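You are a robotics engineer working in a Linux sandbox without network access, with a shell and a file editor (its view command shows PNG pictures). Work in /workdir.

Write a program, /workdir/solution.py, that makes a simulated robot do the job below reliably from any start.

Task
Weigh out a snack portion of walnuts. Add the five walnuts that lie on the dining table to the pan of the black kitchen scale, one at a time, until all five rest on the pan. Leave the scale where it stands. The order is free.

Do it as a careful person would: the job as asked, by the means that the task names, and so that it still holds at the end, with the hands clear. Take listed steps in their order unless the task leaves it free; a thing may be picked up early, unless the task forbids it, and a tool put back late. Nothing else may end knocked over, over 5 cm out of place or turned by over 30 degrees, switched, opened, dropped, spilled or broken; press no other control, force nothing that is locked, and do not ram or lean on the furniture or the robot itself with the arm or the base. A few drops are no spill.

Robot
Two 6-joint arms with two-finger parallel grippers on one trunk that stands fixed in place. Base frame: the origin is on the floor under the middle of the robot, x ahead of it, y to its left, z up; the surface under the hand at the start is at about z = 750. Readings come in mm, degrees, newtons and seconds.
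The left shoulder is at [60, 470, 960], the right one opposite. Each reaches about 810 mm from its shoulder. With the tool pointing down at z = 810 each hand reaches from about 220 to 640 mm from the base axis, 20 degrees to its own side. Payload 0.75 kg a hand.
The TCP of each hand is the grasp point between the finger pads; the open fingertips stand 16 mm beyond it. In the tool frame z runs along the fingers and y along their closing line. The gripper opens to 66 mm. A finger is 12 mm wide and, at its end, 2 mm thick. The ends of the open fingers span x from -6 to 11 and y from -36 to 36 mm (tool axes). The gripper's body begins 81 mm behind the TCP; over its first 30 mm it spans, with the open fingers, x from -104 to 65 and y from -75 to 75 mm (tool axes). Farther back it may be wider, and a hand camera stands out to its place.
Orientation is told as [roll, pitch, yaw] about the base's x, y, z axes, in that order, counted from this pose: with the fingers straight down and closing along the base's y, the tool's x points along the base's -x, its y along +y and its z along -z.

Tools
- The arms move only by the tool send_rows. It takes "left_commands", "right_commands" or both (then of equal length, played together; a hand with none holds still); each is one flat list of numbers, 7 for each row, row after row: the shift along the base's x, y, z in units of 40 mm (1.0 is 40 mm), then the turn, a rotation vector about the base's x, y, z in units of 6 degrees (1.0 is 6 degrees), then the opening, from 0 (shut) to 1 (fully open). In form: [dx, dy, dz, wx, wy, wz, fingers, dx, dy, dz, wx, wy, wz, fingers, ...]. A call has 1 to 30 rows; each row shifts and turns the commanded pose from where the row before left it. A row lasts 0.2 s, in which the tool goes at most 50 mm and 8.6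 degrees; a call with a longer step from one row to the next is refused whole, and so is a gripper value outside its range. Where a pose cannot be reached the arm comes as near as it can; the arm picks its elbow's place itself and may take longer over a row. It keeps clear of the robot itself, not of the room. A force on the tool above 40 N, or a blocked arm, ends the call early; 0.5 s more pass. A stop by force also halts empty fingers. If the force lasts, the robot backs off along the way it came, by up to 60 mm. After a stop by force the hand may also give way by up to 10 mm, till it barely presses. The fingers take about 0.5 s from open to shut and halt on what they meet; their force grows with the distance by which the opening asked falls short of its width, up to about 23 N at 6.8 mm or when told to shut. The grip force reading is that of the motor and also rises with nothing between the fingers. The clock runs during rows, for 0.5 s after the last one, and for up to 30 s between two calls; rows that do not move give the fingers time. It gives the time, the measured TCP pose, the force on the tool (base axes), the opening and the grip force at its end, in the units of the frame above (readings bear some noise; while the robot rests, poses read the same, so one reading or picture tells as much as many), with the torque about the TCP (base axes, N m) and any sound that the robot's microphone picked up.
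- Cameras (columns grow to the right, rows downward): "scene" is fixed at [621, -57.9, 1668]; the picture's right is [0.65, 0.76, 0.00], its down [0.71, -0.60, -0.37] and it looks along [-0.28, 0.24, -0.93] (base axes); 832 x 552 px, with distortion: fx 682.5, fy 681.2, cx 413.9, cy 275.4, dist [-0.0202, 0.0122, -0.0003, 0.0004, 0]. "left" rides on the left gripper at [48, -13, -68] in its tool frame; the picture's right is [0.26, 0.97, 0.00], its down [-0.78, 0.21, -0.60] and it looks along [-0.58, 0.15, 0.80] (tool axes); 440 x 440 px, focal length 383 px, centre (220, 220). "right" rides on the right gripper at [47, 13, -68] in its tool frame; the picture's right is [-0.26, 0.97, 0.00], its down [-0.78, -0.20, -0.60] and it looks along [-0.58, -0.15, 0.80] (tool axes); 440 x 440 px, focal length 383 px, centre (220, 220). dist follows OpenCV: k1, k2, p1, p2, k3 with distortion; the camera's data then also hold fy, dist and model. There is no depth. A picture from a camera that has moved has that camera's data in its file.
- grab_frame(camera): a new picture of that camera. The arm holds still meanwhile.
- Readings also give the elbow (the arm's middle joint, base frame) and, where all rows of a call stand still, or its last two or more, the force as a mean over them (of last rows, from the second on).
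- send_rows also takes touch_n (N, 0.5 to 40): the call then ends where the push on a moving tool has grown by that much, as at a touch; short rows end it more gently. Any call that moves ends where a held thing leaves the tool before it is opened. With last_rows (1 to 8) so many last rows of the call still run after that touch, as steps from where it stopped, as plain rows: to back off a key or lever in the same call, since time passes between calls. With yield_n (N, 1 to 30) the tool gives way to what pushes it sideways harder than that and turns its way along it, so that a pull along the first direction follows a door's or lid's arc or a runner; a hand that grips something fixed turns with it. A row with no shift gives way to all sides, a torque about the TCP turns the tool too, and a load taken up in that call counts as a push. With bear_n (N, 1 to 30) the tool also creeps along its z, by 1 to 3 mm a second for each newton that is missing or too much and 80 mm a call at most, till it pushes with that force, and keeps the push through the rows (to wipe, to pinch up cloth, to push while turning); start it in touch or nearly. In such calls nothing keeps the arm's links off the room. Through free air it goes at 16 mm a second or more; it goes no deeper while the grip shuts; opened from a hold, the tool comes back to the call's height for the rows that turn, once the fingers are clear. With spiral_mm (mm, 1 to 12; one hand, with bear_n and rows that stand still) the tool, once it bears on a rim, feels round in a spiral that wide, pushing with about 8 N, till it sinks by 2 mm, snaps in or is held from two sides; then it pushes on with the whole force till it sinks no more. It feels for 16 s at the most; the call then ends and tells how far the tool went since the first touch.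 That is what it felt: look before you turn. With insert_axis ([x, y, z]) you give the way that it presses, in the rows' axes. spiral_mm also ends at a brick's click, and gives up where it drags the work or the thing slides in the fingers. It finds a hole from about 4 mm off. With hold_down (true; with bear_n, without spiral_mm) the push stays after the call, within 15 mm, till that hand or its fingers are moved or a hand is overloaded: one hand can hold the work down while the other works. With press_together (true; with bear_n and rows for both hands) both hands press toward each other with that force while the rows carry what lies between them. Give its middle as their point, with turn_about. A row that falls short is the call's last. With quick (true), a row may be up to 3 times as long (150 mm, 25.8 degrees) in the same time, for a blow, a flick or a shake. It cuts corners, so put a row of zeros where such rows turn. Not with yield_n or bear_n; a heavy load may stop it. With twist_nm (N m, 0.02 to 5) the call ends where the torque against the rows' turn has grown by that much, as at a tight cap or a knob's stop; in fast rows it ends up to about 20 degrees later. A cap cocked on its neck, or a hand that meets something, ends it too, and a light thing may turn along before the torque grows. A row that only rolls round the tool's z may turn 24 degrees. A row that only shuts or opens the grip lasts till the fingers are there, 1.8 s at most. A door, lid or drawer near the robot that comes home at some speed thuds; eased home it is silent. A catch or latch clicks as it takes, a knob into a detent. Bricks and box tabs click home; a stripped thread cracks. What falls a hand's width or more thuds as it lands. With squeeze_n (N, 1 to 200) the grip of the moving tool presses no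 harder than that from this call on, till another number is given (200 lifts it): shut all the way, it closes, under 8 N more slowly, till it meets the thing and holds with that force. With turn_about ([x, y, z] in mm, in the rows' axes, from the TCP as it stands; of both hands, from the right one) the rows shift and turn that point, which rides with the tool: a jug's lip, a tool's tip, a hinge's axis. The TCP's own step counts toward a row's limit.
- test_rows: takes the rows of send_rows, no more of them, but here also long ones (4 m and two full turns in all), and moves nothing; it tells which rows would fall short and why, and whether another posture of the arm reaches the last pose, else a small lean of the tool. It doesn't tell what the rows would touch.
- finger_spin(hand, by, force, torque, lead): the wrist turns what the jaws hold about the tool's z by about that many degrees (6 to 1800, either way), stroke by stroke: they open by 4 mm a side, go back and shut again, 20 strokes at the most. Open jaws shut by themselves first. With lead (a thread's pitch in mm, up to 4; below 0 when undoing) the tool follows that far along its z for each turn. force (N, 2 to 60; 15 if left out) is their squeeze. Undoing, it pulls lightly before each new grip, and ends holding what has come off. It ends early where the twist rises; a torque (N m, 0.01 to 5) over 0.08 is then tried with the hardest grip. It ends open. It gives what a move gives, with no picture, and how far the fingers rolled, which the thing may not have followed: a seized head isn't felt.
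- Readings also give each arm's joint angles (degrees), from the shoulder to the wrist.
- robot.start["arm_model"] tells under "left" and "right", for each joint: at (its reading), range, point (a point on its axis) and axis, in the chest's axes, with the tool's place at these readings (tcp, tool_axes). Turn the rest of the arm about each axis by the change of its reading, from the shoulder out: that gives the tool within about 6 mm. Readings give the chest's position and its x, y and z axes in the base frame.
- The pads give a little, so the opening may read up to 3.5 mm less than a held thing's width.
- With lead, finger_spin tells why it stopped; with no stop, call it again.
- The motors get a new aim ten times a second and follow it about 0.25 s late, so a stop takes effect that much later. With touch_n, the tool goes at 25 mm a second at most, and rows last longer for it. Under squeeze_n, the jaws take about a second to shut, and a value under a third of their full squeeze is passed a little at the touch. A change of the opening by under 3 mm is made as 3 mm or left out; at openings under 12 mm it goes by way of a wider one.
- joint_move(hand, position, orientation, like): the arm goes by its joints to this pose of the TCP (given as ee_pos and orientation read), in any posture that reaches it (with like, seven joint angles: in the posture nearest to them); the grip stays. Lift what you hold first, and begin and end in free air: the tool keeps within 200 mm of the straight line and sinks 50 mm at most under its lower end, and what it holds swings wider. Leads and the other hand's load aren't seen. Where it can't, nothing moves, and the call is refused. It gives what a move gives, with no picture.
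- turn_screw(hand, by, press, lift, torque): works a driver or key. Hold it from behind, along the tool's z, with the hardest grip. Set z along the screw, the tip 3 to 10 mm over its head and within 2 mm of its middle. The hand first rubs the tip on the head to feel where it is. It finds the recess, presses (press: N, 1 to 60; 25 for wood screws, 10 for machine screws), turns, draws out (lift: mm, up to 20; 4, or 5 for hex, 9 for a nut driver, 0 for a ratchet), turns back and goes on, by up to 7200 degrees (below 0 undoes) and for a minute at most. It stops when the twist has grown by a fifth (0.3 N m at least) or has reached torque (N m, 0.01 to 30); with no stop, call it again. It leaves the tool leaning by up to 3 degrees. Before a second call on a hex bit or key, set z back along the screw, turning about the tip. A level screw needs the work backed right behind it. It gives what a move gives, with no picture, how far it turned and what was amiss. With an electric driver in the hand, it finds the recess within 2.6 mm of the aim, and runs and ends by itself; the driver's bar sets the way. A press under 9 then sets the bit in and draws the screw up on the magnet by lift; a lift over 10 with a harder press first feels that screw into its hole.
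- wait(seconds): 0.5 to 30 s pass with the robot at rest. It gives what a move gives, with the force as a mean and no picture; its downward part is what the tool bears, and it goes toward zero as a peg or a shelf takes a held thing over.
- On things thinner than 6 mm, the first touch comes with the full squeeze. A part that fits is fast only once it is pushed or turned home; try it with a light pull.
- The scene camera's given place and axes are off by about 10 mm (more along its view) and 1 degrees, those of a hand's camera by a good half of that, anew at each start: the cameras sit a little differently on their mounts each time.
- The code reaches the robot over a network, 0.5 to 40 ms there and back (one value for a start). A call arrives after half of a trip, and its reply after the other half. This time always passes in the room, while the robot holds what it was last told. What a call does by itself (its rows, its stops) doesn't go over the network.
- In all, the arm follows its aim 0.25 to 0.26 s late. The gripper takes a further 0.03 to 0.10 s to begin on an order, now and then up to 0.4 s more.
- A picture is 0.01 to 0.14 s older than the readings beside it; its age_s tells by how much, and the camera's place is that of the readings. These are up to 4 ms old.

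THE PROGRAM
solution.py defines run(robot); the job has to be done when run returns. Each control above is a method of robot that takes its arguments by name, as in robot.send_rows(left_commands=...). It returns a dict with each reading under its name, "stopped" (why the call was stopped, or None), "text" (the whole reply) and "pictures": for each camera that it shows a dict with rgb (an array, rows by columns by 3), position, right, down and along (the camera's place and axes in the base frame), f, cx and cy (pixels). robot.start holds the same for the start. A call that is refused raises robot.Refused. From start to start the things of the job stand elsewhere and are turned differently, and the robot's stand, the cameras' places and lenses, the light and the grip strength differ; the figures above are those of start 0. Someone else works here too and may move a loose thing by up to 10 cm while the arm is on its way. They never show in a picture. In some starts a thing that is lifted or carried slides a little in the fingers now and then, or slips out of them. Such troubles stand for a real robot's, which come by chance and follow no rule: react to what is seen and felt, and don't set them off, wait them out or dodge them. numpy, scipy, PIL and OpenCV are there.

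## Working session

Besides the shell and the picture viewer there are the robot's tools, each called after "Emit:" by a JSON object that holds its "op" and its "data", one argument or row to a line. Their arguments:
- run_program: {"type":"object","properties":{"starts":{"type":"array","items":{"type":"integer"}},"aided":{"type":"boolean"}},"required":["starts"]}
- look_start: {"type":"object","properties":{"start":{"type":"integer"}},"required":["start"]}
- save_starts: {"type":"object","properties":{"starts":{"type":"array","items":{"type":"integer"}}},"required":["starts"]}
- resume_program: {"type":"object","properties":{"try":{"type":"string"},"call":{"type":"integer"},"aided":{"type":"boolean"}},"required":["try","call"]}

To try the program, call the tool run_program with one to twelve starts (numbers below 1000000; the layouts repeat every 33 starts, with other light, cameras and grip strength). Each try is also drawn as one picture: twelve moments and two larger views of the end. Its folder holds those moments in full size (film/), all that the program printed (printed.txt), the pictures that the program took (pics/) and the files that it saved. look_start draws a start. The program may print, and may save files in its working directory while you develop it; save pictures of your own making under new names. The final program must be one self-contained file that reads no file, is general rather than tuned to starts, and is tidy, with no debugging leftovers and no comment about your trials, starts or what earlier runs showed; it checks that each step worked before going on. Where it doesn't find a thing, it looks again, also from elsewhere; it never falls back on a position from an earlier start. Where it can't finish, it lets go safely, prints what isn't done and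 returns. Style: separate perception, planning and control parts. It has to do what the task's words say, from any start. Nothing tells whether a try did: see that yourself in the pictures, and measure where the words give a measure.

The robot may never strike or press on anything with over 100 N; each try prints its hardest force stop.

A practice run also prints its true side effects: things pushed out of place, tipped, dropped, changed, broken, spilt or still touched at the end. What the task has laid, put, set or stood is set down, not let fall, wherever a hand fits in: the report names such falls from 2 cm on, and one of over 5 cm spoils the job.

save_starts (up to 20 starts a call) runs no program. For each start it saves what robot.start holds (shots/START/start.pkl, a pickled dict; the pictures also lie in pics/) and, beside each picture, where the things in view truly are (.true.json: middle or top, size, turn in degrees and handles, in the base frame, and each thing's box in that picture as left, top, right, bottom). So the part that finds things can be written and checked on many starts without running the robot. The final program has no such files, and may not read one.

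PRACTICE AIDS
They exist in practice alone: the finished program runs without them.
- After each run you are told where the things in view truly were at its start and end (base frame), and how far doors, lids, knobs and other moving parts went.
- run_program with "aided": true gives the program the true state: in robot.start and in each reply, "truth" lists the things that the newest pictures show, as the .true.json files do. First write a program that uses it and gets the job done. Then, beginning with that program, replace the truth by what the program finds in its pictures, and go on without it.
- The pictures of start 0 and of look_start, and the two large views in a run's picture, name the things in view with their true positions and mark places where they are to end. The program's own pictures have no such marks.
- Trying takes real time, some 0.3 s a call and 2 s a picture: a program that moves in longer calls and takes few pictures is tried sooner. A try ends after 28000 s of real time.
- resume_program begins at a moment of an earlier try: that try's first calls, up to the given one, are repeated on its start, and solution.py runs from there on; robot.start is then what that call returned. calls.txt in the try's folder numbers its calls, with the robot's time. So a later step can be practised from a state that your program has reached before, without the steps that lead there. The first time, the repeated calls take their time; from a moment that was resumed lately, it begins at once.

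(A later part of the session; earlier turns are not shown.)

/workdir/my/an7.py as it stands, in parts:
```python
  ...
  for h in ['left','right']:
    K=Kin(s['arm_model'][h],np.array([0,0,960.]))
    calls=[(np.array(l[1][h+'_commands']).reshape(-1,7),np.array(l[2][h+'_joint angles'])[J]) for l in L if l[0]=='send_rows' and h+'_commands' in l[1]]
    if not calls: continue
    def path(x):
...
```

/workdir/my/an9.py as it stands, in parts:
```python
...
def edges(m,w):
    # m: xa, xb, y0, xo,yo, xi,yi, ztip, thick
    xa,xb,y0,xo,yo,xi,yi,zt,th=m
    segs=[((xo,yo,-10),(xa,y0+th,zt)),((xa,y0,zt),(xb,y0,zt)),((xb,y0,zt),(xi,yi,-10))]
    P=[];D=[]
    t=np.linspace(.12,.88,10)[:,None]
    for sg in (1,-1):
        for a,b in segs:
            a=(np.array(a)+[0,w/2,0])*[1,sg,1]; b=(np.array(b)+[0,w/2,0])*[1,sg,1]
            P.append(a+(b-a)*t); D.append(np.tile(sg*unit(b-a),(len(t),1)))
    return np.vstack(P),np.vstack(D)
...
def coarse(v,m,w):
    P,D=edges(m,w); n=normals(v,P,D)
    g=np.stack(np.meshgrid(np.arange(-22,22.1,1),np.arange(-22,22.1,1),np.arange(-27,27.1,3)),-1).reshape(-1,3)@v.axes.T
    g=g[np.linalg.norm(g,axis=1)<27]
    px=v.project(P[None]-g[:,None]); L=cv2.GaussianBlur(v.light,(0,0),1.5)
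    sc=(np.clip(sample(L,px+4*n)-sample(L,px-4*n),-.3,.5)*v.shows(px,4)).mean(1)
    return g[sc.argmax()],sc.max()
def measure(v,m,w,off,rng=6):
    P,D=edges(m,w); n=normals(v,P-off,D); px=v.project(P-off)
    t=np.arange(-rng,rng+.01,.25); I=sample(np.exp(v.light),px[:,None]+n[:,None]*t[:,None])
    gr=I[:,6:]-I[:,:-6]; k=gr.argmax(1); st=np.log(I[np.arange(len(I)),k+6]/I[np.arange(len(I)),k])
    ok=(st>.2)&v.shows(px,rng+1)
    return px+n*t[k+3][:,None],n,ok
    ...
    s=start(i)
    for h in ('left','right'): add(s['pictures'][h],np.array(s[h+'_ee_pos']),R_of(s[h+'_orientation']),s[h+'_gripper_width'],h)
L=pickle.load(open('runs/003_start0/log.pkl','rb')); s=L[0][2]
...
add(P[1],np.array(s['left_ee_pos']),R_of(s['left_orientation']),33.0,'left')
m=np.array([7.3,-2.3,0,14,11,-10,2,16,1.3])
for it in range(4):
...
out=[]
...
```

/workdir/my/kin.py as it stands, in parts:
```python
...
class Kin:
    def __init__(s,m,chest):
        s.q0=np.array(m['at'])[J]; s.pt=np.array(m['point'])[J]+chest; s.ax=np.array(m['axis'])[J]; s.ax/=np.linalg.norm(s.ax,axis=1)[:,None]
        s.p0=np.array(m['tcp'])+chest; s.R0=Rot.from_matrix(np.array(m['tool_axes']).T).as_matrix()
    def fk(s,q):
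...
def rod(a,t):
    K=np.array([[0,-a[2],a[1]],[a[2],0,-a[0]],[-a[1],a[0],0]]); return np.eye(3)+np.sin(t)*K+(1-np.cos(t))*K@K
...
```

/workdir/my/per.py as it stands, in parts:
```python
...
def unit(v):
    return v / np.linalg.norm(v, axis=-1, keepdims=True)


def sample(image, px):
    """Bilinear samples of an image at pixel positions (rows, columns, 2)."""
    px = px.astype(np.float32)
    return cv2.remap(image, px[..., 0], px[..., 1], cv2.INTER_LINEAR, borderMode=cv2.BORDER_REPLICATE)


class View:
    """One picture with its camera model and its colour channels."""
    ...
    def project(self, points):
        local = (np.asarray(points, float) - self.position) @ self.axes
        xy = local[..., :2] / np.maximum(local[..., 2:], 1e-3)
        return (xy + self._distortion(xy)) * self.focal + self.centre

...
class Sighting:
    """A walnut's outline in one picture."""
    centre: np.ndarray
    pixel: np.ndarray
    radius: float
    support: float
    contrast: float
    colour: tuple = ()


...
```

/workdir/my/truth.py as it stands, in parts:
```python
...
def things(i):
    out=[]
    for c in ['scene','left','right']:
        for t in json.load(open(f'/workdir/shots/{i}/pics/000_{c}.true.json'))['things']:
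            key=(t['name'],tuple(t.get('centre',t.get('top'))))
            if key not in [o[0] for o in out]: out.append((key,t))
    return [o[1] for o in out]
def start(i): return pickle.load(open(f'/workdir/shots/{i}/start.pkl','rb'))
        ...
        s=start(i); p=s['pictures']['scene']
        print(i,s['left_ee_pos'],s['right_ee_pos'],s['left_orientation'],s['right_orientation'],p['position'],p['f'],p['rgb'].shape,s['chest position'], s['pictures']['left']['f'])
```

View /workdir/my/a.png

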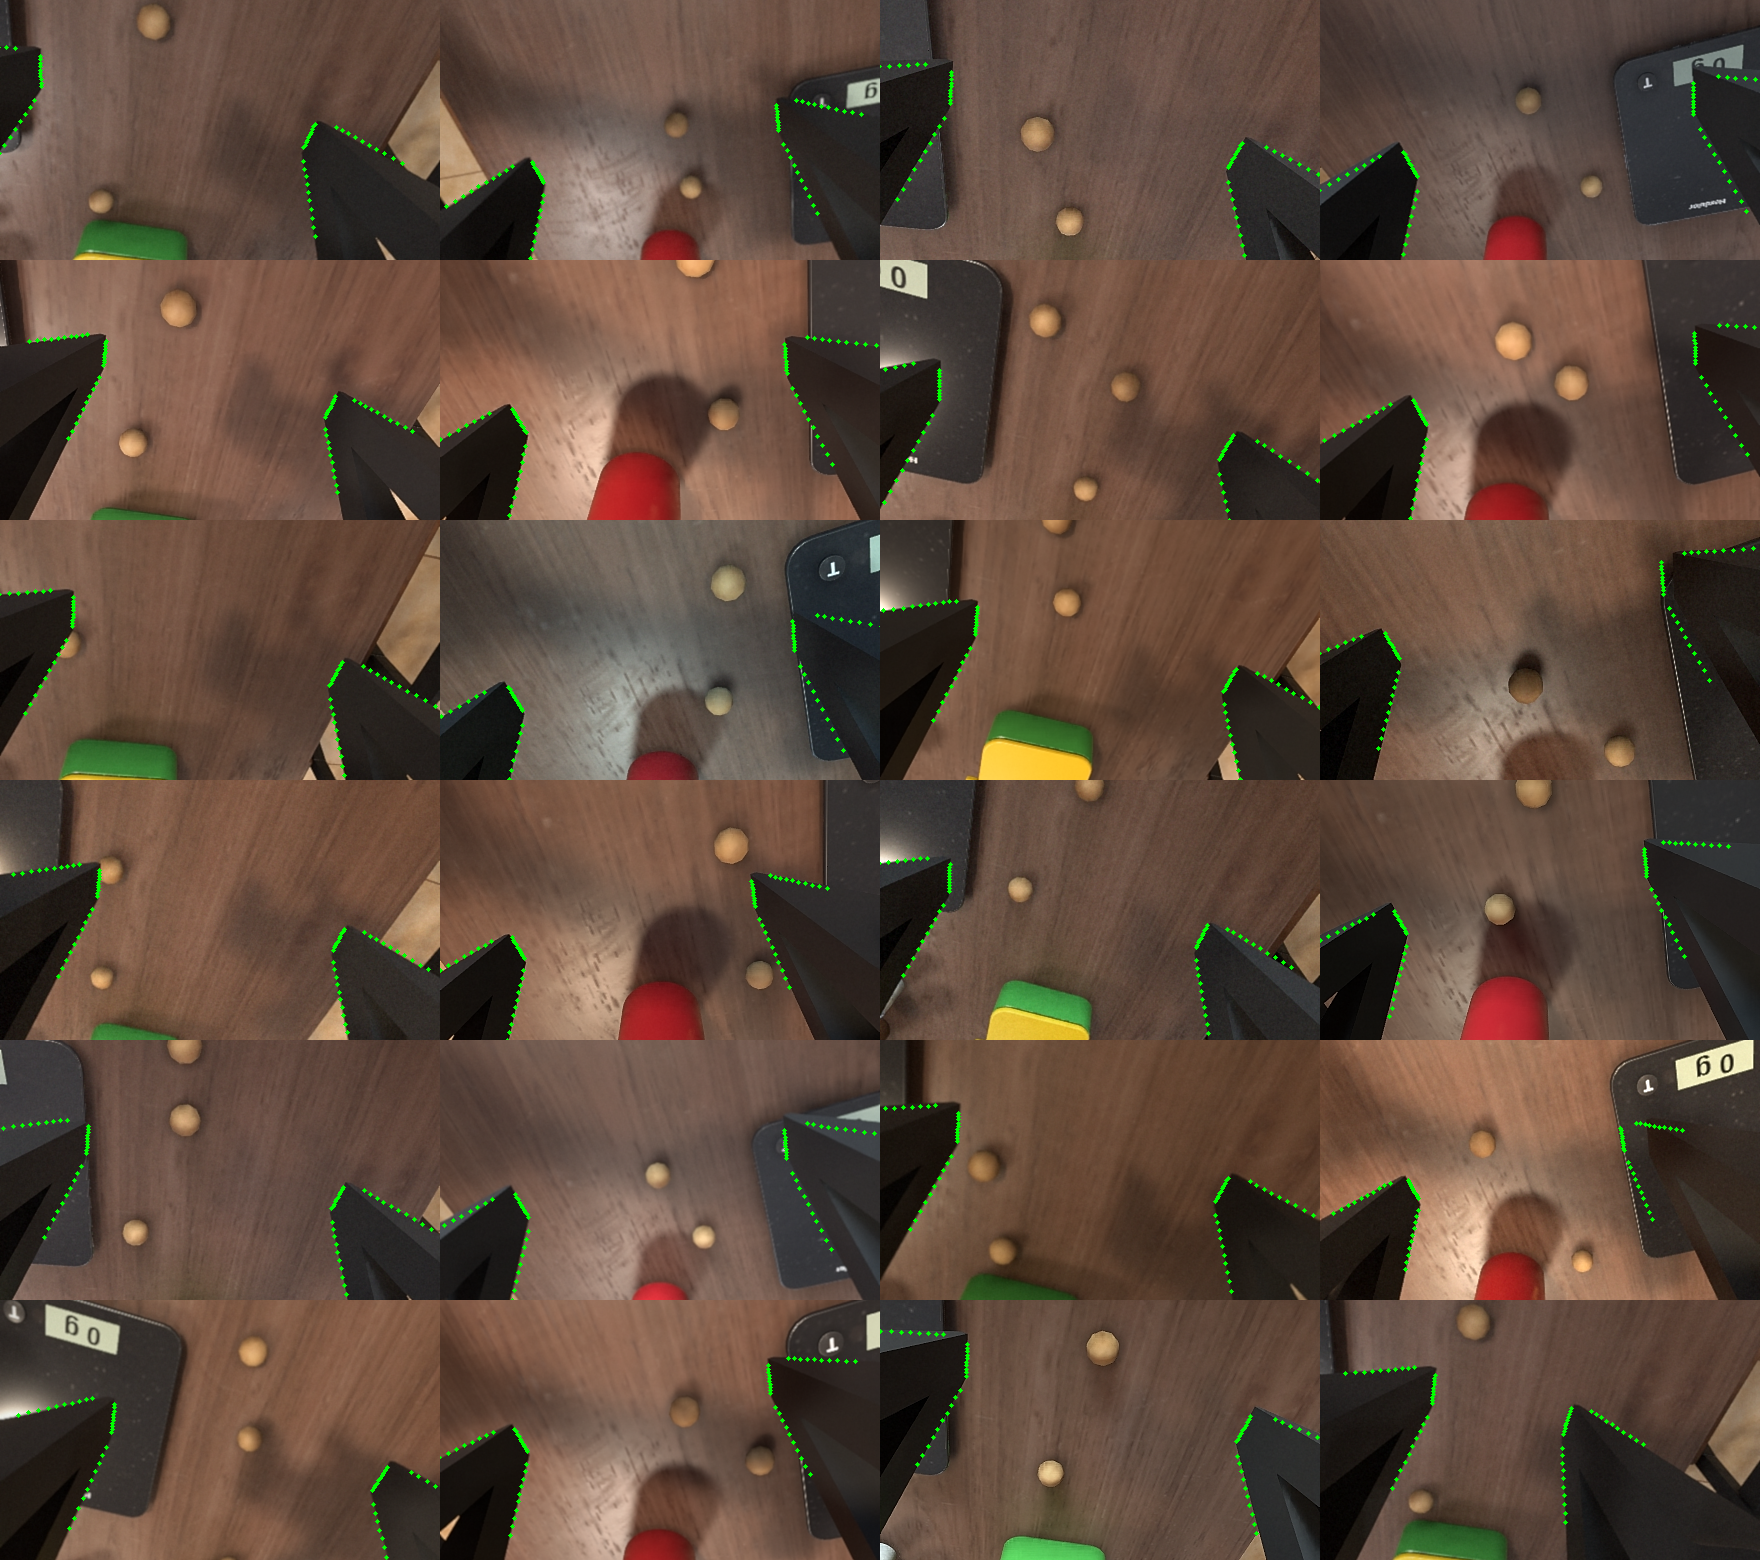

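```bash
cd /workdir; python3 - <<'E'
s=open('my/an9.py').read()
head=s[:s.index("m=np.array([7.3")]
head=head.replace("""    xa,xb,y0,xo,yo,xi,yi,zt,th=m
    segs=[((xo,yo,-10),(xa,y0+th,zt)),((xa,y0,zt),(xb,y0,zt)),((xb,y0,zt),(xi,yi,-10))]
""","").replace("""    for sg in (1,-1):
""","""    for sg in (1,-1):
        xa,xb,y0,xo,yo,xi,yi,th=m[:8] if sg>0 else m[8:]; zt=16
        segs=[((xo,yo,-10),(xa,y0+th,zt)),((xa,y0,zt),(xb,y0,zt)),((xb,y0,zt),(xi,yi,-10))]
""")
tail='''
m=np.tile([7.7,-1.8,0,13.8,11.5,-10.9,2.4,2.],2); m0=m.copy()
for V in views: V[3],sc=coarse(V[0],m,V[1])
M=[measure(V[0],m,V[1],V[3]) for V in views]
views=[V for V,k in zip(views,M) if min(k[2][:30].sum(),k[2][30:].sum())>=23]; N=len(views); print(N)
for it in range(4):
    M=[measure(V[0],m,V[1],V[3]) for V in views]
    def res(x):
        mm=x[:16]; offs=x[16:].reshape(-1,6).copy(); offs[-1]=offs[0]; out=[]; PD={}
        for V,(e,n,ok),o in zip(views,M,offs):
            if V[1] not in PD: PD[V[1]]=edges(mm,V[1])
            P,D=PD[V[1]]; c=np.array([3,0,16]); P=(P-c)@rod(unit(o[3:]+1e-9),np.radians(np.linalg.norm(o[3:])))+c
            out.append(((V[0].project(P-o[:3])-e)*n).sum(1)*ok*(3 if V[1]<50 else 1))
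        return np.r_[np.concatenate(out),(offs/[6,6,6,.6,.6,.6]).ravel(),(mm-m0)/10]
    x0=np.r_[m,np.ravel([np.r_[V[3],0,0,0] for V in views])] if it==0 else x
    r=least_squares(res,x0,loss='soft_l1',max_nfev=8); x=r.x; m=x[:16]
    for V,o in zip(views,x[16:].reshape(-1,6)): V[3]=o[:3]
    views[-1][3]=views[0][3]
    O=x[16:].reshape(-1,6)[:-1]; print(m,'med res',np.median(np.abs(r.fun[:60*N][r.fun[:60*N]!=0])),O.mean(0),O.std(0))
F=r.fun[:60*N].reshape(N,60)
for h in('left','right'): print(np.median(F[[V[2]==h for V in views]],0).reshape(6,10))
'''
open('my/an10.py','w').write(head+tail)
E
time python3 my/an10.py
```

```text
30
[  7.66  -2.38  -0.06  13.56  11.42 -10.74   2.     1.93   7.91  -1.94   0.59  14.19  11.63 -11.1    3.13   2.26] med res 0.2116127356258561 [ 0.82  1.   -0.06 -0.01  0.    0.19] [4.33 4.19 5.54 0.55 0.15 0.38]
[  7.54  -2.43  -0.06  13.49  11.56 -10.98   2.08   2.     7.91  -1.87   0.57  14.14  11.77 -10.94   3.1    2.41] med res 0.15775168159742892 [ 0.83  1.   -0.06 -0.03 -0.    0.22] [4.36 4.16 5.48 0.6  0.2  0.37]
[  7.14  -2.44  -0.03  12.93  13.44 -11.47   2.36   3.59   7.78  -2.05   0.89  13.64  13.18 -11.24   3.46   2.54] med res 0.13588072673325297 [ 0.85  0.92 -0.03 -0.12 -0.02  0.15] [4.47 4.39 4.71 0.35 0.27 0.33]
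[  7.1   -2.43  -0.19  12.99  12.94 -11.51   2.2    3.65   8.02  -1.79   0.8   13.86  13.03 -10.99   3.41   2.42] med res 0.1303703088630907 [ 0.79  0.9   0.25 -0.15 -0.01  0.29] [4.44 4.34 4.71 0.38 0.31 0.36]
[[ 0.    0.    0.    0.    0.    0.    0.   -0.07  0.   -0.08]
 [-0.01  0.03  0.    0.03  0.09  0.01 -0.04 -0.09 -0.09  0.02]
 [ 0.01 -0.04  0.01  0.01  0.04  0.    0.04  0.06 -0.   -0.02]
 [ 0.    0.    0.    0.    0.    0.    0.03  0.    0.    0.  ]
 [ 0.04  0.04  0.02 -0.    0.02  0.05 -0.01 -0.01  0.01 -0.04]
 [-0.02  0.   -0.04  0.   -0.01 -0.07  0.02  0.03  0.03  0.03]]
[[ 0.    0.    0.   -0.04 -0.16 -0.04  0.    0.   -0.02  0.02]
 [ 0.3   0.19  0.11  0.11 -0.02  0.08 -0.11 -0.21 -0.23 -0.26]
 [ 0.   -0.11  0.05  0.09 -0.05  0.09  0.06  0.11  0.02  0.17]
 [ 0.    0.    0.    0.03  0.07  0.08  0.    0.04 -0.09  0.03]
 [-0.26 -0.09 -0.09  0.06 -0.16  0.01 -0.05  0.06  0.06  0.11]
 [ 0.03  0.09  0.06  0.09 -0.01  0.09 -0.01  0.07 -0.05 -0.03]]
real	0m22.482s
user	0m23.770s
sys	0m1.512s
```

```bash
cd /workdir; cat > my/an11.py <<'E'
import sys; sys.path.insert(0,'my')
from truth import *
from per import *
np.set_printoptions(precision=2,suppress=True,linewidth=200)
out=[]
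for i in [0,4,6,13,22,23]:
    s=start(i); v=View(s['pictures']['scene']); sc=[t for t in things(i) if t['name']=='kitchen scale'][0]
    a=np.radians(sc['yaw']+90); ex=np.array([np.cos(a),np.sin(a),0]); ey=np.array([-np.sin(a),np.cos(a),0])
    U,V=np.meshgrid(np.arange(-350,450,2.),np.arange(-380,380,2.5)*0.8)
    X=np.array([*sc['centre'][:2],768])+U[...,None]*ex+V[...,None]*ey
    px=v.project(X)
    g=lambda c,lo,hi: np.dstack([np.clip((sample(c,px)-lo)/(hi-lo)*255,0,255).astype('u1')]*3)
    out.append(np.hstack([sample(v.rgb[:,:,::-1].copy(),px),g(v.red+v.warm,-.2,1.1),g(v.yellow,-.3,.3)]))
cv2.imwrite('my/a.png',np.vstack(out))
E
python3 my/an11.py
```

```text
(no output)
```

View /workdir/my/a.png

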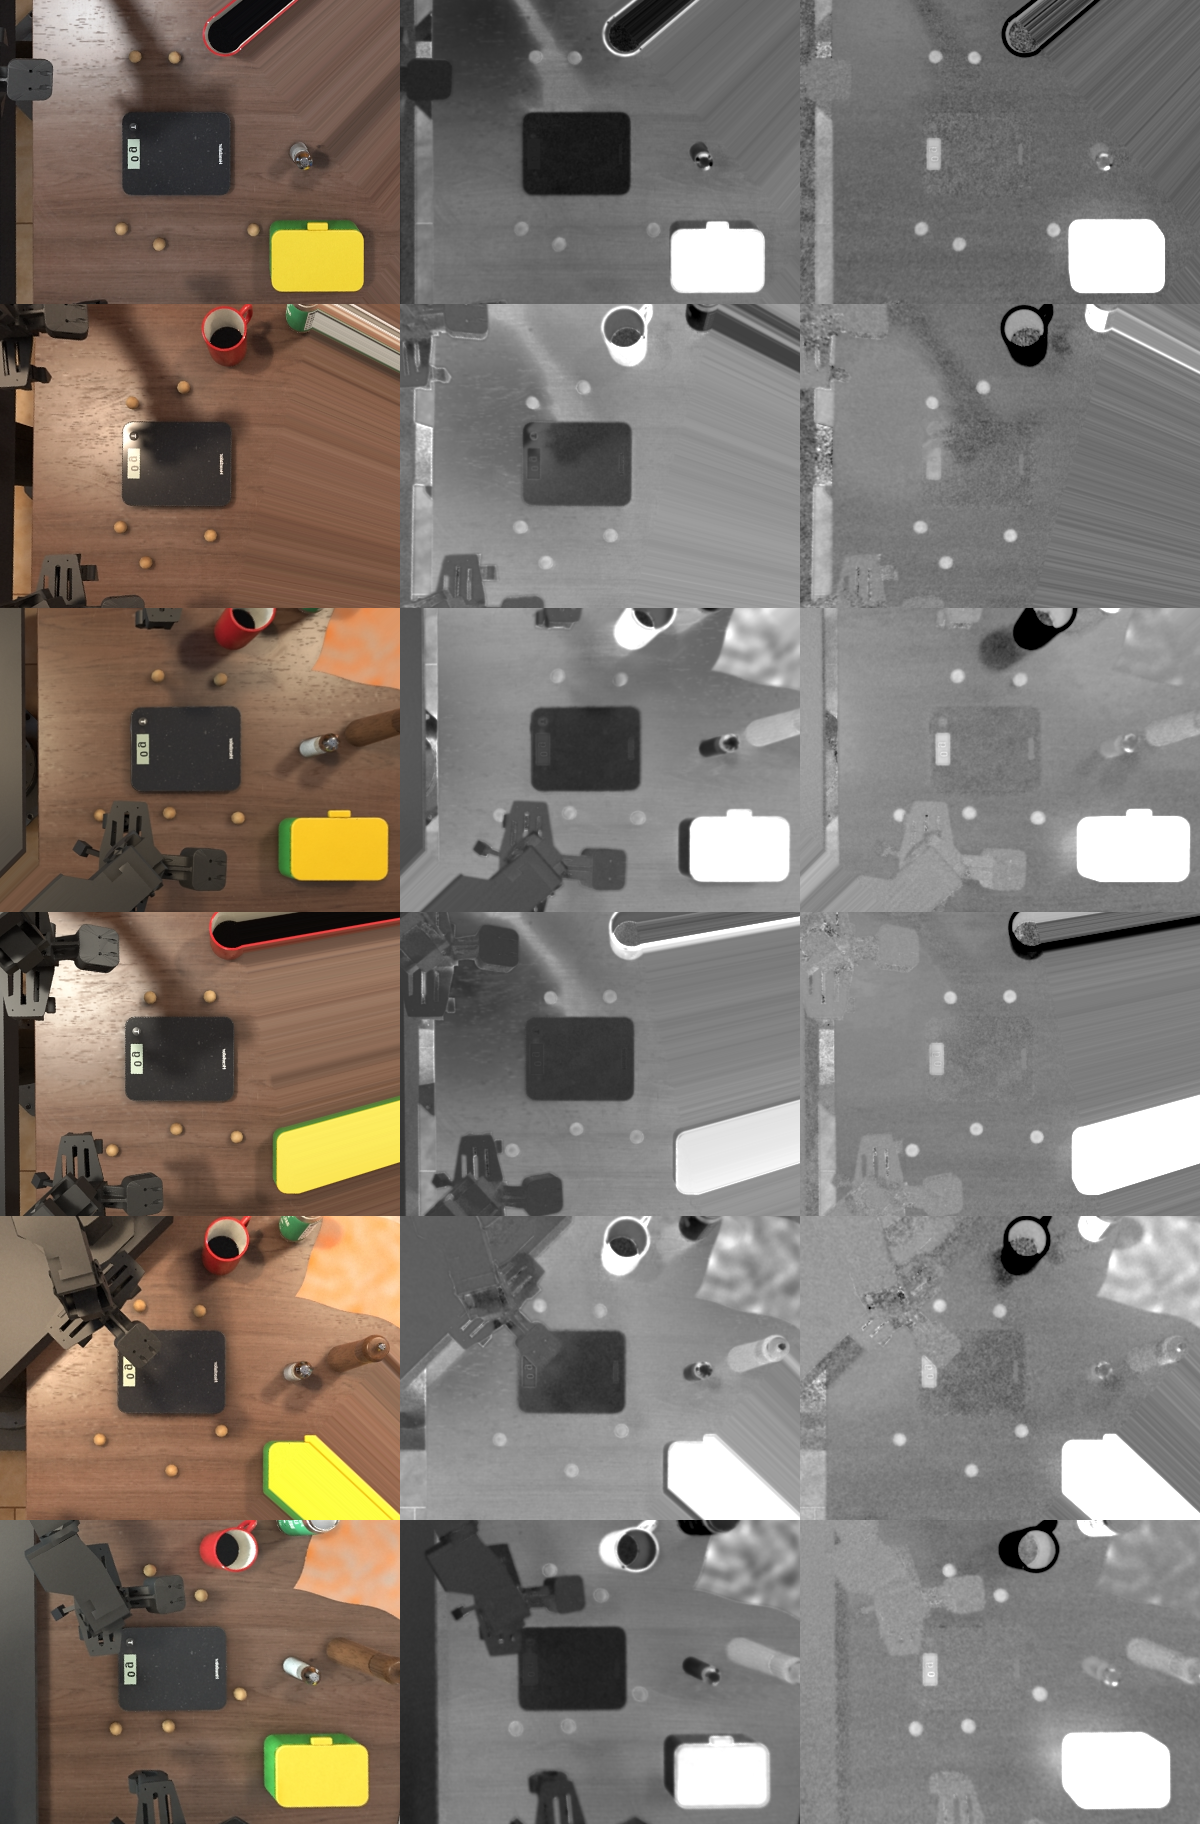

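```bash
cd /workdir; cat > core.py <<'E'
"""Puts the five walnuts on the pan of the kitchen scale, one at a time.

Perception   finds walnuts, the scale, other things and the fingertips in pictures.
Estimation   fits the cameras' and arms' errors and the walnuts' places to all sightings.
Planning     chooses the arm, the hand's attitude, the place on the pan and the way there.
Control      moves the soft, sticky arms to a pose and works the fingers.
Task         runs survey, pick and place, and checks every step.

Lengths are in mm and angles in radians. A pose is (position, rotation matrix) in the base frame.
"""
import copy
import itertools
from dataclasses import dataclass

import cv2
import numpy as np
from scipy import ndimage
from scipy.optimize import least_squares, minimize
from scipy.spatial.transform import Rotation

SIDES = ("left", "right")
UP = np.array([0.0, 0.0, 1.0])
TOOL_DOWN = np.diag([-1.0, 1.0, -1.0])

WALNUTS = 5
WALNUT_RADIUS = 13.0
WALNUT_HALF_HEIGHT = 11.0
OUTLINE_RADIUS = 12.7

TABLE_Z = 750.0
PAN_Z = TABLE_Z + 18.0

# In the scale's own axes: from its middle, away from the display and across.
SCALE_HALF = np.array([110.0, 85.0])
PAN_MIDDLE, PAN_HALF = np.array([18.0, 0.0]), np.array([70.0, 73.0])
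DISPLAY_MIDDLE, DISPLAY_HALF = np.array([-87.0, 0.0]), np.array([13.0, 30.0])
TARE_BUTTON = np.array([-86.0, -55.0])

# In the tool's axes.
FULL_OPENING = 66.0
TIP_X, TIP_Z, TIP_HALF_WIDTH = 2.8, 16.0, 5.0


def unit(v):
    return v / np.linalg.norm(v, axis=-1, keepdims=True)


def turned(rotvec):
    return Rotation.from_rotvec(rotvec).as_matrix()


def turn_between(start, end):
    return Rotation.from_matrix(end @ start.T).as_rotvec()


def box_distance(points, half):
    """Signed distance from a box that is centred on the origin."""
    beyond = np.abs(points) - half
    return np.linalg.norm(np.maximum(beyond, 0), axis=-1) + np.minimum(beyond.max(axis=-1), 0)


def with_height(xy, z):
    xy = np.asarray(xy, float)
    return np.concatenate([xy, np.full_like(xy[..., :1], z)], axis=-1)


def grid(xs, ys):
    return np.stack(np.meshgrid(xs, ys, indexing="ij"), axis=-1)


# ---------------------------------------------------------------- perception

def sample(image, px):
    """Bilinear samples of an image at a two-dimensional array of pixel positions."""
    px = np.clip(px, -1e4, 1e4).astype(np.float32)
    return cv2.remap(image, px[..., 0], px[..., 1], cv2.INTER_LINEAR, borderMode=cv2.BORDER_REPLICATE)


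class View:
    """One picture: its camera model, and colour ratios that shadows hardly change."""

    def __init__(self, picture):
        rgb = np.asarray(picture["rgb"], np.float32)
        self.size = np.array(rgb.shape[1::-1])
        self.position = np.array(picture["position"], float)
        self.axes = np.column_stack([picture["right"], picture["down"], picture["along"]]).astype(float)
        self.focal = np.array([picture["f"], picture.get("fy", picture["f"])], float)
        self.centre = np.array([picture["cx"], picture["cy"]], float) - 0.5
        self.dist = np.array(picture.get("dist", np.zeros(5)), float)
        log = np.log(cv2.GaussianBlur(rgb, (0, 0), 0.8) + 4.0)
        self.light = log.mean(axis=2)
        self.red = log[..., 0] - log[..., 1]
        self.warm = log[..., 1] - log[..., 2]
        self.brown = self.red + self.warm
        self.yellow = self.warm - 0.8 * self.red

    def placed(self, position, axes):
        """The same picture with its camera in another place."""
        view = copy.copy(self)
        view.position, view.axes = position, axes
        return view

    def _distortion(self, xy):
        k1, k2, p1, p2, k3 = self.dist
        x, y = xy[..., 0], xy[..., 1]
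        r2 = np.minimum(x * x + y * y, 1.5)
        radial = r2 * (k1 + r2 * (k2 + r2 * k3))
        return np.stack([x * radial + 2 * p1 * x * y + p2 * (r2 + 2 * x * x),
                         y * radial + 2 * p2 * x * y + p1 * (r2 + 2 * y * y)], axis=-1)

    def project(self, points):
        local = (points - self.position) @ self.axes
        xy = local[..., :2] / np.maximum(local[..., 2:], 1e-3)
        return (xy + self._distortion(xy)) * self.focal + self.centre

    def rays(self, px):
        xy = seen = (px - self.centre) / self.focal
        for _ in range(4):
            xy = seen - self._distortion(xy)
        return unit(with_height(xy, 1.0) @ self.axes.T)

    def on_level(self, px, z):
        rays = self.rays(px)
        return self.position + rays * (z - self.position[2]) / np.minimum(rays[..., 2:], -1e-3)

    def shows(self, px, margin=0):
        return np.all((px >= margin) & (px <= self.size - 1 - margin), axis=-1)


@dataclass
class Sighting:
    """A walnut's outline in one picture."""
    pixel: np.ndarray
    radius: float
    local: np.ndarray  # its middle in the camera's axes, with the distance judged from its size
    support: float  # the share of the outline that was seen


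def blob_candidates(view, smallest, largest):
    """Middles and radii of patches that are yellower than what is around them."""
    plausible = (view.red > 0.0) & (view.warm < 0.75) & (view.light > 3.0)
    level = np.median(view.yellow[plausible]) if plausible.any() else 0.0
    tan = np.where(plausible, np.clip(view.yellow, level - 0.1, level + 0.3), level).astype(np.float32)
    found = []
    for radius in np.geomspace(smallest, largest, 2 + int(4 * np.log(largest / smallest))):
        step = max(1, int(radius / 5))
        small = cv2.resize(tan, None, fx=1 / step, fy=1 / step, interpolation=cv2.INTER_AREA)
        r = radius / step
        response = cv2.GaussianBlur(small, (0, 0), 0.5 * r) - cv2.GaussianBlur(small, (0, 0), r)
        peak = cv2.dilate(response, np.ones((2 * int(r) + 1,) * 2, np.uint8))
        for row, col in np.argwhere((response >= peak) & (response > 0.03)):
            found.append((response[row, col], (np.array([col, row]) + 0.5) * step - 0.5, radius))
    kept = []
    for _, pixel, radius in sorted(found, key=lambda blob: -blob[0])[:400]:
        if all(np.hypot(*(pixel - p)) > 0.5 * r or not 0.7 < radius / r < 1.4 for p, r in kept):
            kept.append((pixel, radius))
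    return kept[:100]


def trace_outline(view, pixel, radius, count=48):
    """The points around a tan blob at which its colour ends; none for a blob of another colour."""
    angle = np.linspace(0, 2 * np.pi, count, endpoint=False)
    way = np.stack([np.cos(angle), np.sin(angle)], axis=-1)
    step, span, core = 0.025 * radius, 8, 22
    px = pixel + way[:, None] * (step * np.arange(72))[:, None]
    yellow, red, warm = (sample(channel, px) for channel in (view.yellow, view.red, view.warm))
    own_yellow, own_red, own_warm = (np.median(channel[:, :core]) for channel in (yellow, red, warm))
    if not (0.02 < own_red < 0.5 and 0.18 < own_warm < 0.7):
        return np.empty((0, 2))
    change = np.maximum(np.abs(yellow - own_yellow), np.abs(red - own_red) - 0.1)
    total = np.cumsum(cv2.GaussianBlur(np.minimum(change, 0.25), (0, 0), sigmaX=1.5, sigmaY=0.3), axis=1)
    rise = (total[:, 2 * span:] - 2 * total[:, span:-span] + total[:, :-2 * span]) / span
    rise[:, :core - span] = 0
    edge = pixel + way * ((rise.argmax(axis=1) + span + 0.5) * step)[:, None]
    return edge[(rise.max(axis=1) > 0.045) & view.shows(edge, 2)]


def fit_cone(rays, slack):
    """Axis, half angle and members of the cone on which most of the rays lie."""
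    order = np.random.default_rng(0).permuted(np.tile(np.arange(len(rays)), (60, 1)), axis=1)
    a, b, c = rays[order[:, :3].T]
    axes = unit(np.cross(b - a, c - a) + 1e-15)
    angles = np.arccos(np.minimum(np.abs(rays @ axes.T), 1))
    miss = np.abs(angles - angles[order[:, 0], np.arange(len(order))])
    members = miss[:, np.minimum(miss, slack).sum(axis=0).argmin()] < slack
    for _ in range(2):
        cone = np.linalg.lstsq(rays[members], np.ones(members.sum()), rcond=None)[0]
        half = np.arccos(min(1 / np.linalg.norm(cone), 1 - 1e-9))
        members = np.abs(np.arccos(np.clip(rays @ unit(cone), -1, 1)) - half) < slack
        if members.sum() < 3:
            break
    return unit(cone), half, members


def fit_walnut(view, pixel, radius, count=48):
    """Fits the outline of a squat ball to a blob, in a space stretched to make it round."""
    stretch = np.array([1.0, 1.0, WALNUT_RADIUS / WALNUT_HALF_HEIGHT])
    for _ in range(3):
        edge = trace_outline(view, pixel, radius, count)
        if len(edge) < 0.4 * count:
            return None
        axis, half, members = fit_cone(unit(view.rays(edge) * stretch), (0.06 * radius + 0.5) / view.focal[0])
        if members.sum() < count / 3:
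            return None
        offset = axis * OUTLINE_RADIUS / np.sin(half) / stretch
        pixel, before = view.project(view.position + offset), radius
        radius = np.linalg.norm(edge[members] - pixel, axis=1).mean()
        if not 0.55 < radius / before < 1.6:
            return None
    return Sighting(pixel, radius, offset @ view.axes, members.sum() / count)


def find_walnuts(view, nearest, farthest):
    """The walnut outlines between two distances from the camera, the most complete first."""
    size = view.focal[0] * OUTLINE_RADIUS
    fits = (fit_walnut(view, *blob) for blob in blob_candidates(view, size / farthest, size / nearest))
    kept = []
    for fit in sorted((f for f in fits if f and f.support >= 0.58), key=lambda f: -f.support):
        if all(np.hypot(*(fit.pixel - k.pixel)) > 0.8 * max(k.radius, fit.radius) for k in kept):
            kept.append(fit)
    return kept


@dataclass
class Scale:
    middle: np.ndarray
    heading: float

    @property
    def axes(self):
        return turned(self.heading * UP)[:2, :2]

    def to_base(self, local):
        return self.middle + local @ self.axes.T

    def to_local(self, points):
        return (points[..., :2] - self.middle) @ self.axes

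    def covers(self, point):
        return box_distance(self.to_local(point), SCALE_HALF) < 0

    def has_on_pan(self, point):
        return box_distance(self.to_local(point) - PAN_MIDDLE, PAN_HALF) < -WALNUT_RADIUS

    def distance(self, points):
        local = np.concatenate([self.to_local(points), points[..., 2:] - TABLE_Z], axis=-1)
        return box_distance(local, np.append(SCALE_HALF, PAN_Z - TABLE_Z))


def scale_templates(local):
    """Weights that answer to the scale's grey body on wood and to its bright display."""
    def contrast(inside, outside):
        return (inside / inside.sum() - outside / outside.sum()).astype(np.float32)

    rim = box_distance(local, SCALE_HALF - 20) - 20
    window = box_distance(local - DISPLAY_MIDDLE, DISPLAY_HALF)
    return (contrast((rim > -14) & (rim < 0), (rim > 0) & (rim < 14)),
            contrast(window < 0, (window > 2) & (window < 14) & (rim < 0)))


def find_scale(view):
    """The scale's place and heading, matched in a view from above; None if it does not show."""
    level, cell = (TABLE_Z + PAN_Z) / 2 + 3, 4.0
    cells = grid(np.arange(0, 950, cell), np.arange(-850, 850, cell))
    px = view.project(with_height(cells, level))
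    wood = np.median(sample(view.brown, px)[view.shows(px) & (cells[..., 0] > 250)])
    grey = np.clip((wood + 0.1 - view.brown) / 0.5, 0, 1).astype(np.float32)
    grey_map, light_map = sample(grey, px), sample(view.light, px)
    window = grid(*[cell * np.arange(-38, 39)] * 2)
    best = (-np.inf, None)
    for heading in np.radians(np.arange(0, 360, 5)):
        body, display = scale_templates(Scale(np.zeros(2), heading).to_local(window))
        score = cv2.filter2D(grey_map, -1, body) + 0.25 * np.clip(cv2.filter2D(light_map, -1, display), -1, 1)
        index = np.unravel_index(score.argmax(), score.shape)
        best = max(best, (score[index], (*cells[index], heading)), key=lambda match: match[0])

    local = grid(np.arange(-125.0, 126, 2), np.arange(-101.0, 102, 2))
    body, display = scale_templates(local)

    def answer(channel, weights, x):
        points = with_height(Scale(x[:2], x[2]).to_base(local), level)
        return np.sum(weights * sample(channel, view.project(points)))

    start = np.array(best[1])
    x = minimize(lambda x: -answer(grey, body, x), start, method="Nelder-Mead",
                 options={"initial_simplex": start + np.vstack([np.zeros(3), np.diag([3, 3, 0.04])]),
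                          "xatol": 0.2, "fatol": 1e-3}).x
    found = answer(grey, body, x) > 0.25 and answer(view.light, display, x) > 0.15
    return Scale(x[:2], x[2]) if found else None


def find_clutter(view, scale, walnuts):
    """The pixels that show neither bare table nor the scale nor a walnut.

    Glare and shadows change the wood's colour gradually, whereas things have sharp borders.
    """
    sharp = np.zeros(view.brown.shape, bool)
    for channel in (view.brown, view.yellow):
        sharp |= ndimage.gaussian_gradient_magnitude(channel, 1.6) > 0.026
    regions, _ = ndimage.label(~sharp)
    around = grid(*[np.arange(-250.0, 251, 5)] * 2).reshape(-1, 2)
    around = around[np.abs(box_distance(around, SCALE_HALF) - 50) < 30]
    px = view.project(with_height(scale.to_base(around), TABLE_Z))
    cols, rows = np.round(px[view.shows(px)]).astype(int).T
    votes = np.bincount(regions[rows, cols])
    table = np.isin(regions, 1 + np.flatnonzero(votes[1:] > 0.1 * len(rows)))
    wood = np.median(view.yellow[rows, cols])
    table &= np.abs(cv2.GaussianBlur(view.yellow, (0, 0), 2) - wood) < 0.25

    free = cv2.dilate(table.astype(np.uint8), cv2.getStructuringElement(cv2.MORPH_ELLIPSE, (5, 5)))
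    corners = scale.to_base(grid([-1, 1], [-1, 1]).reshape(-1, 2) * (SCALE_HALF + 7))
    outline = view.project(np.vstack([with_height(corners, TABLE_Z), with_height(corners, PAN_Z)]))
    cv2.fillConvexPoly(free, cv2.convexHull(np.round(outline).astype(np.int32)), 1)
    for walnut in walnuts:
        cv2.circle(free, tuple(np.round(walnut.pixel).astype(int).tolist()), int(walnut.radius + 5), 1, -1)
    return cv2.morphologyEx(1 - free, cv2.MORPH_OPEN, cv2.getStructuringElement(cv2.MORPH_ELLIPSE, (13, 13)))


class FingerGauge:
    """Finds how far a hand's camera sits from its stated place, by the open fingers' outline."""

    # Per finger: outer edge, tip and inner edge, each from point to point, with the grip shut.
    EDGES = np.array([
        [[13.0, 12.9, -10], [7.1, 3.4, 16]], [[7.1, -0.2, 16], [-2.4, -0.2, 16]], [[-2.4, -0.2, 16], [-11.5, 2.2, -10]],
        [[8.0, -3.2, 16], [13.9, -13.0, -10]], [[-1.8, -0.8, 16], [8.0, -0.8, 16]], [[-11.0, -3.4, -10], [-1.8, -0.8, 16]]])

    def __init__(self):
        self.lights = []
        self.offset = None
        self.share = 0.0
        ends = self.EDGES + np.repeat([0.5, -0.5], 3)[:, None, None] * np.array([0, FULL_OPENING, 0])
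        along = ends[:, 1] - ends[:, 0]
        self.points = (ends[:, :1] + along[:, None] * np.linspace(0.12, 0.88, 10)[:, None]).reshape(-1, 3)
        self.directions = np.repeat(unit(along), 10, axis=0)

    def add(self, view):
        """Takes a view, placed in the tool's axes, of the fully open fingers."""
        if self.share > 0.9:
            return
        self.lights.append(view.light)
        light = np.max(self.lights, axis=0)
        offset = self._search(view, light)
        for _ in range(3):
            edge, normal, seen = self._trace(view, light, offset)

            def miss(x):
                return np.sum((view.project(self.points - x) - edge) * normal, axis=1)

            offset = least_squares(lambda x: miss(x) * seen, offset, loss="cauchy").x
        fits = (seen & (np.abs(miss(offset)) < 1.2)).reshape(2, -1).sum(axis=1)
        shown = view.shows(edge, 5).reshape(2, -1).sum(axis=1)
        share = np.min(fits / np.maximum(shown, 20))
        if share > max(self.share, 0.65):
            self.offset, self.share = offset, share

    def _outline(self, view, offset):
        px = view.project(self.points - offset)
        along = unit(view.project(self.points - offset + self.directions) - px)
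        return px, np.stack([-along[:, 1], along[:, 0]], axis=-1)

    def _search(self, view, light):
        across = np.arange(-24.0, 24.1)
        offsets = np.stack(np.meshgrid(across, across, np.arange(-27.0, 27.1, 3)), axis=-1).reshape(-1, 3)
        offsets = offsets[np.linalg.norm(offsets, axis=1) < 27] @ view.axes.T
        _, normal = self._outline(view, np.zeros(3))
        px = view.project(self.points - offsets[:, None])
        light = cv2.GaussianBlur(light, (0, 0), 1.5)
        step = np.clip(sample(light, px + 4 * normal) - sample(light, px - 4 * normal), -0.3, 0.5)
        return offsets[np.sum(step * view.shows(px, 4), axis=1).argmax()]

    def _trace(self, view, light, offset):
        px, normal = self._outline(view, offset)
        steps = np.arange(-6, 6.1, 0.25)
        profile = np.exp(sample(light, px[:, None] + normal[:, None] * steps[:, None]))
        best = (profile[:, 6:] - profile[:, :-6]).argmax(axis=1)
        rows = np.arange(len(px))
        seen = (profile[rows, best + 6] > 1.15 * profile[rows, best]) & view.shows(px, 5)
        return px + normal * steps[best + 3, None], normal, seen


# ---------------------------------------------------------------- kinematics

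class Chain:
    """The six working joints of one arm."""

    WORKING = [0, 1, 3, 4, 5, 6]

    def __init__(self, model, chest):
        self.rest = np.radians(model["at"])[self.WORKING]
        self.points = np.array(model["point"])[self.WORKING] + chest
        self.axes = unit(np.array(model["axis"])[self.WORKING])
        self.tcp = np.array(model["tcp"]) + chest
        self.tool = Rotation.from_matrix(np.array(model["tool_axes"]).T).as_matrix()
        self.shoulder, elbow, wrist = self.points[[1, 2, 4]]
        self.upper_arm = np.linalg.norm(elbow - self.shoulder)
        self.forearm = np.linalg.norm(wrist - elbow)
        self.hand = np.linalg.norm(self.tcp - wrist)

    def forward(self, joints):
        """The tool's pose, and its Jacobian (shift over turn)."""
        rotation, shift, axes, points = np.eye(3), np.zeros(3), [], []
        for axis, point, turn in zip(self.axes, self.points, turned(self.axes * (joints - self.rest)[:, None])):
            axes.append(rotation @ axis)
            points.append(rotation @ point + shift)
            shift = shift + rotation @ (point - turn @ point)
            rotation = rotation @ turn
        tcp = rotation @ self.tcp + shift
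        return (tcp, rotation @ self.tool), np.hstack([np.cross(axes, tcp - np.array(points)), axes]).T

    def solve(self, pose, joints):
        """The joint angles for a pose, near those given."""
        weights = np.repeat([1.0, self.hand], 3)
        for _ in range(40):
            (tcp, rotation), jacobian = self.forward(joints)
            error = weights * np.append(pose[0] - tcp, turn_between(rotation, pose[1]))
            if np.linalg.norm(error) < 0.03:
                break
            jacobian = weights[:, None] * jacobian
            step = np.linalg.solve(jacobian.T @ jacobian + 25 * np.eye(6), jacobian.T @ error)
            joints = joints + step / max(1.0, np.abs(step).max() / 0.2)
        return joints

    def posture(self, tcp, rotation):
        """The places of wrist and elbow for one pose or for arrays of poses."""
        wrist = tcp - self.hand * rotation[..., 2]
        span = np.linalg.norm(wrist - self.shoulder, axis=-1, keepdims=True)
        way = (wrist - self.shoulder) / span
        along = (span ** 2 + self.upper_arm ** 2 - self.forearm ** 2) / (2 * span)
        aside = np.sqrt(np.maximum(self.upper_arm ** 2 - along ** 2, 0))
        return wrist, self.shoulder + along * way + aside * unit(UP - way[..., 2:] * way)

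    def within_reach(self, pose, spare=5.0):
        """The pose, drawn in toward the shoulder if it lies too far out."""
        out = self.posture(*pose)[0] - self.shoulder
        allowed = np.sqrt(max((self.upper_arm + self.forearm - spare) ** 2 - out[2] ** 2, 0))
        excess = max(np.hypot(*out[:2]) - allowed, 0)
        return pose[0] - excess * with_height(unit(out[:2]), 0), pose[1]

    def azimuth(self, point):
        return np.arctan2(*(point - self.shoulder)[1::-1])

    def between(self, start, end, shares):
        """Poses on the way that swings round the shoulder from one pose to another."""
        ends = [(np.hypot(*(p - self.shoulder)[:2]), self.azimuth(p), p[2]) for p in (start[0], end[0])]
        radius, azimuth, z = (np.array(ends[0]) + np.outer(shares, np.subtract(ends[1], ends[0]))).T
        positions = np.column_stack([self.shoulder[0] + radius * np.cos(azimuth),
                                     self.shoulder[1] + radius * np.sin(azimuth), z])
        swing = ends[1][1] - ends[0][1]
        own_turn = turn_between(start[1], turned(-swing * UP) @ end[1])
        return positions, turned(np.outer(shares, swing * UP)) @ turned(np.outer(shares, own_turn)) @ start[1]

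    def error_modes(self, joints):
        """How each source of error shifts and turns the tool away from its reading.

        The sources: the joints' zeros, the arm's foot, the camera's tilt, and bending under weight.
        """
        (_, rotation), jacobian = self.forward(joints)
        tilt = np.vstack([np.zeros((3, 2)), rotation[:, :2]])
        return np.hstack([jacobian, np.eye(6)[:, :3], tilt, jacobian[:, 1:3] * jacobian[2, 1:3] / 500])


# ---------------------------------------------------------------- estimation

@dataclass
class Shot:
    """A view, with the read pose of the body that bears the camera and that body's error modes."""
    camera: str
    view: View
    pose: tuple
    modes: np.ndarray


@dataclass(eq=False)
class Walnut:
    """A walnut for as long as it lies in one place."""
    index: int
    z: float


class World:
    """Fits the errors of cameras and arms and the walnuts' places to all sightings so far."""

    MODES, MOUNT, EDGE, BLOCK = slice(0, 13), slice(13, 16), 16, 17
    CAMERAS = ("scene",) + SIDES

    def __init__(self):
        degree, fixed = np.radians(1), 1e-6
        scene = [10, 10, 15] + [degree] * 3 + [fixed] * 10 + [0.7]
        hand = [0.6 * degree] * 3 + [2.5 * degree] * 3 + [6, 6, 3] + [0.6 * degree] * 2 + [0.2 * degree] * 2
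        hand += [6, 6, 6, 0.7]
        self.spread = np.array(scene + hand + hand)
        self.prior = np.zeros(len(self.spread))
        self.x = self.prior.copy()
        self.covariance = np.diag(self.spread ** 2)
        self.records = []
        self.walnuts = []

    def _block(self, camera):
        start = self.CAMERAS.index(camera) * self.BLOCK
        return np.arange(start, start + self.BLOCK)

    def set_mount(self, camera, offset):
        index = self._block(camera)[self.MOUNT]
        self.prior[index], self.spread[index] = offset, 0.3
        self._fit()

    def place(self, walnut):
        return np.append(self.x[walnut.index:walnut.index + 2], walnut.z)

    def shifted(self, camera, pose, modes, sign=1):
        """A read pose turned into the true one or, with sign -1, the other way."""
        twist = sign * modes @ self.x[self._block(camera)[self.MODES]]
        return pose[0] + twist[:3], turned(twist[3:]) @ pose[1]

    def corrected(self, shot):
        """The shot's view from where its camera truly was."""
        position, rotation = self.shifted(shot.camera, shot.pose, shot.modes)
        lever = (shot.view.position - shot.pose[0]) @ shot.pose[1] + self.x[self._block(shot.camera)[self.MOUNT]]
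        return shot.view.placed(position + rotation @ lever, rotation @ shot.pose[1].T @ shot.view.axes)

    def observe(self, shot, sightings, scale):
        """Works a shot's sightings in and returns the walnut for each that lies on a surface."""
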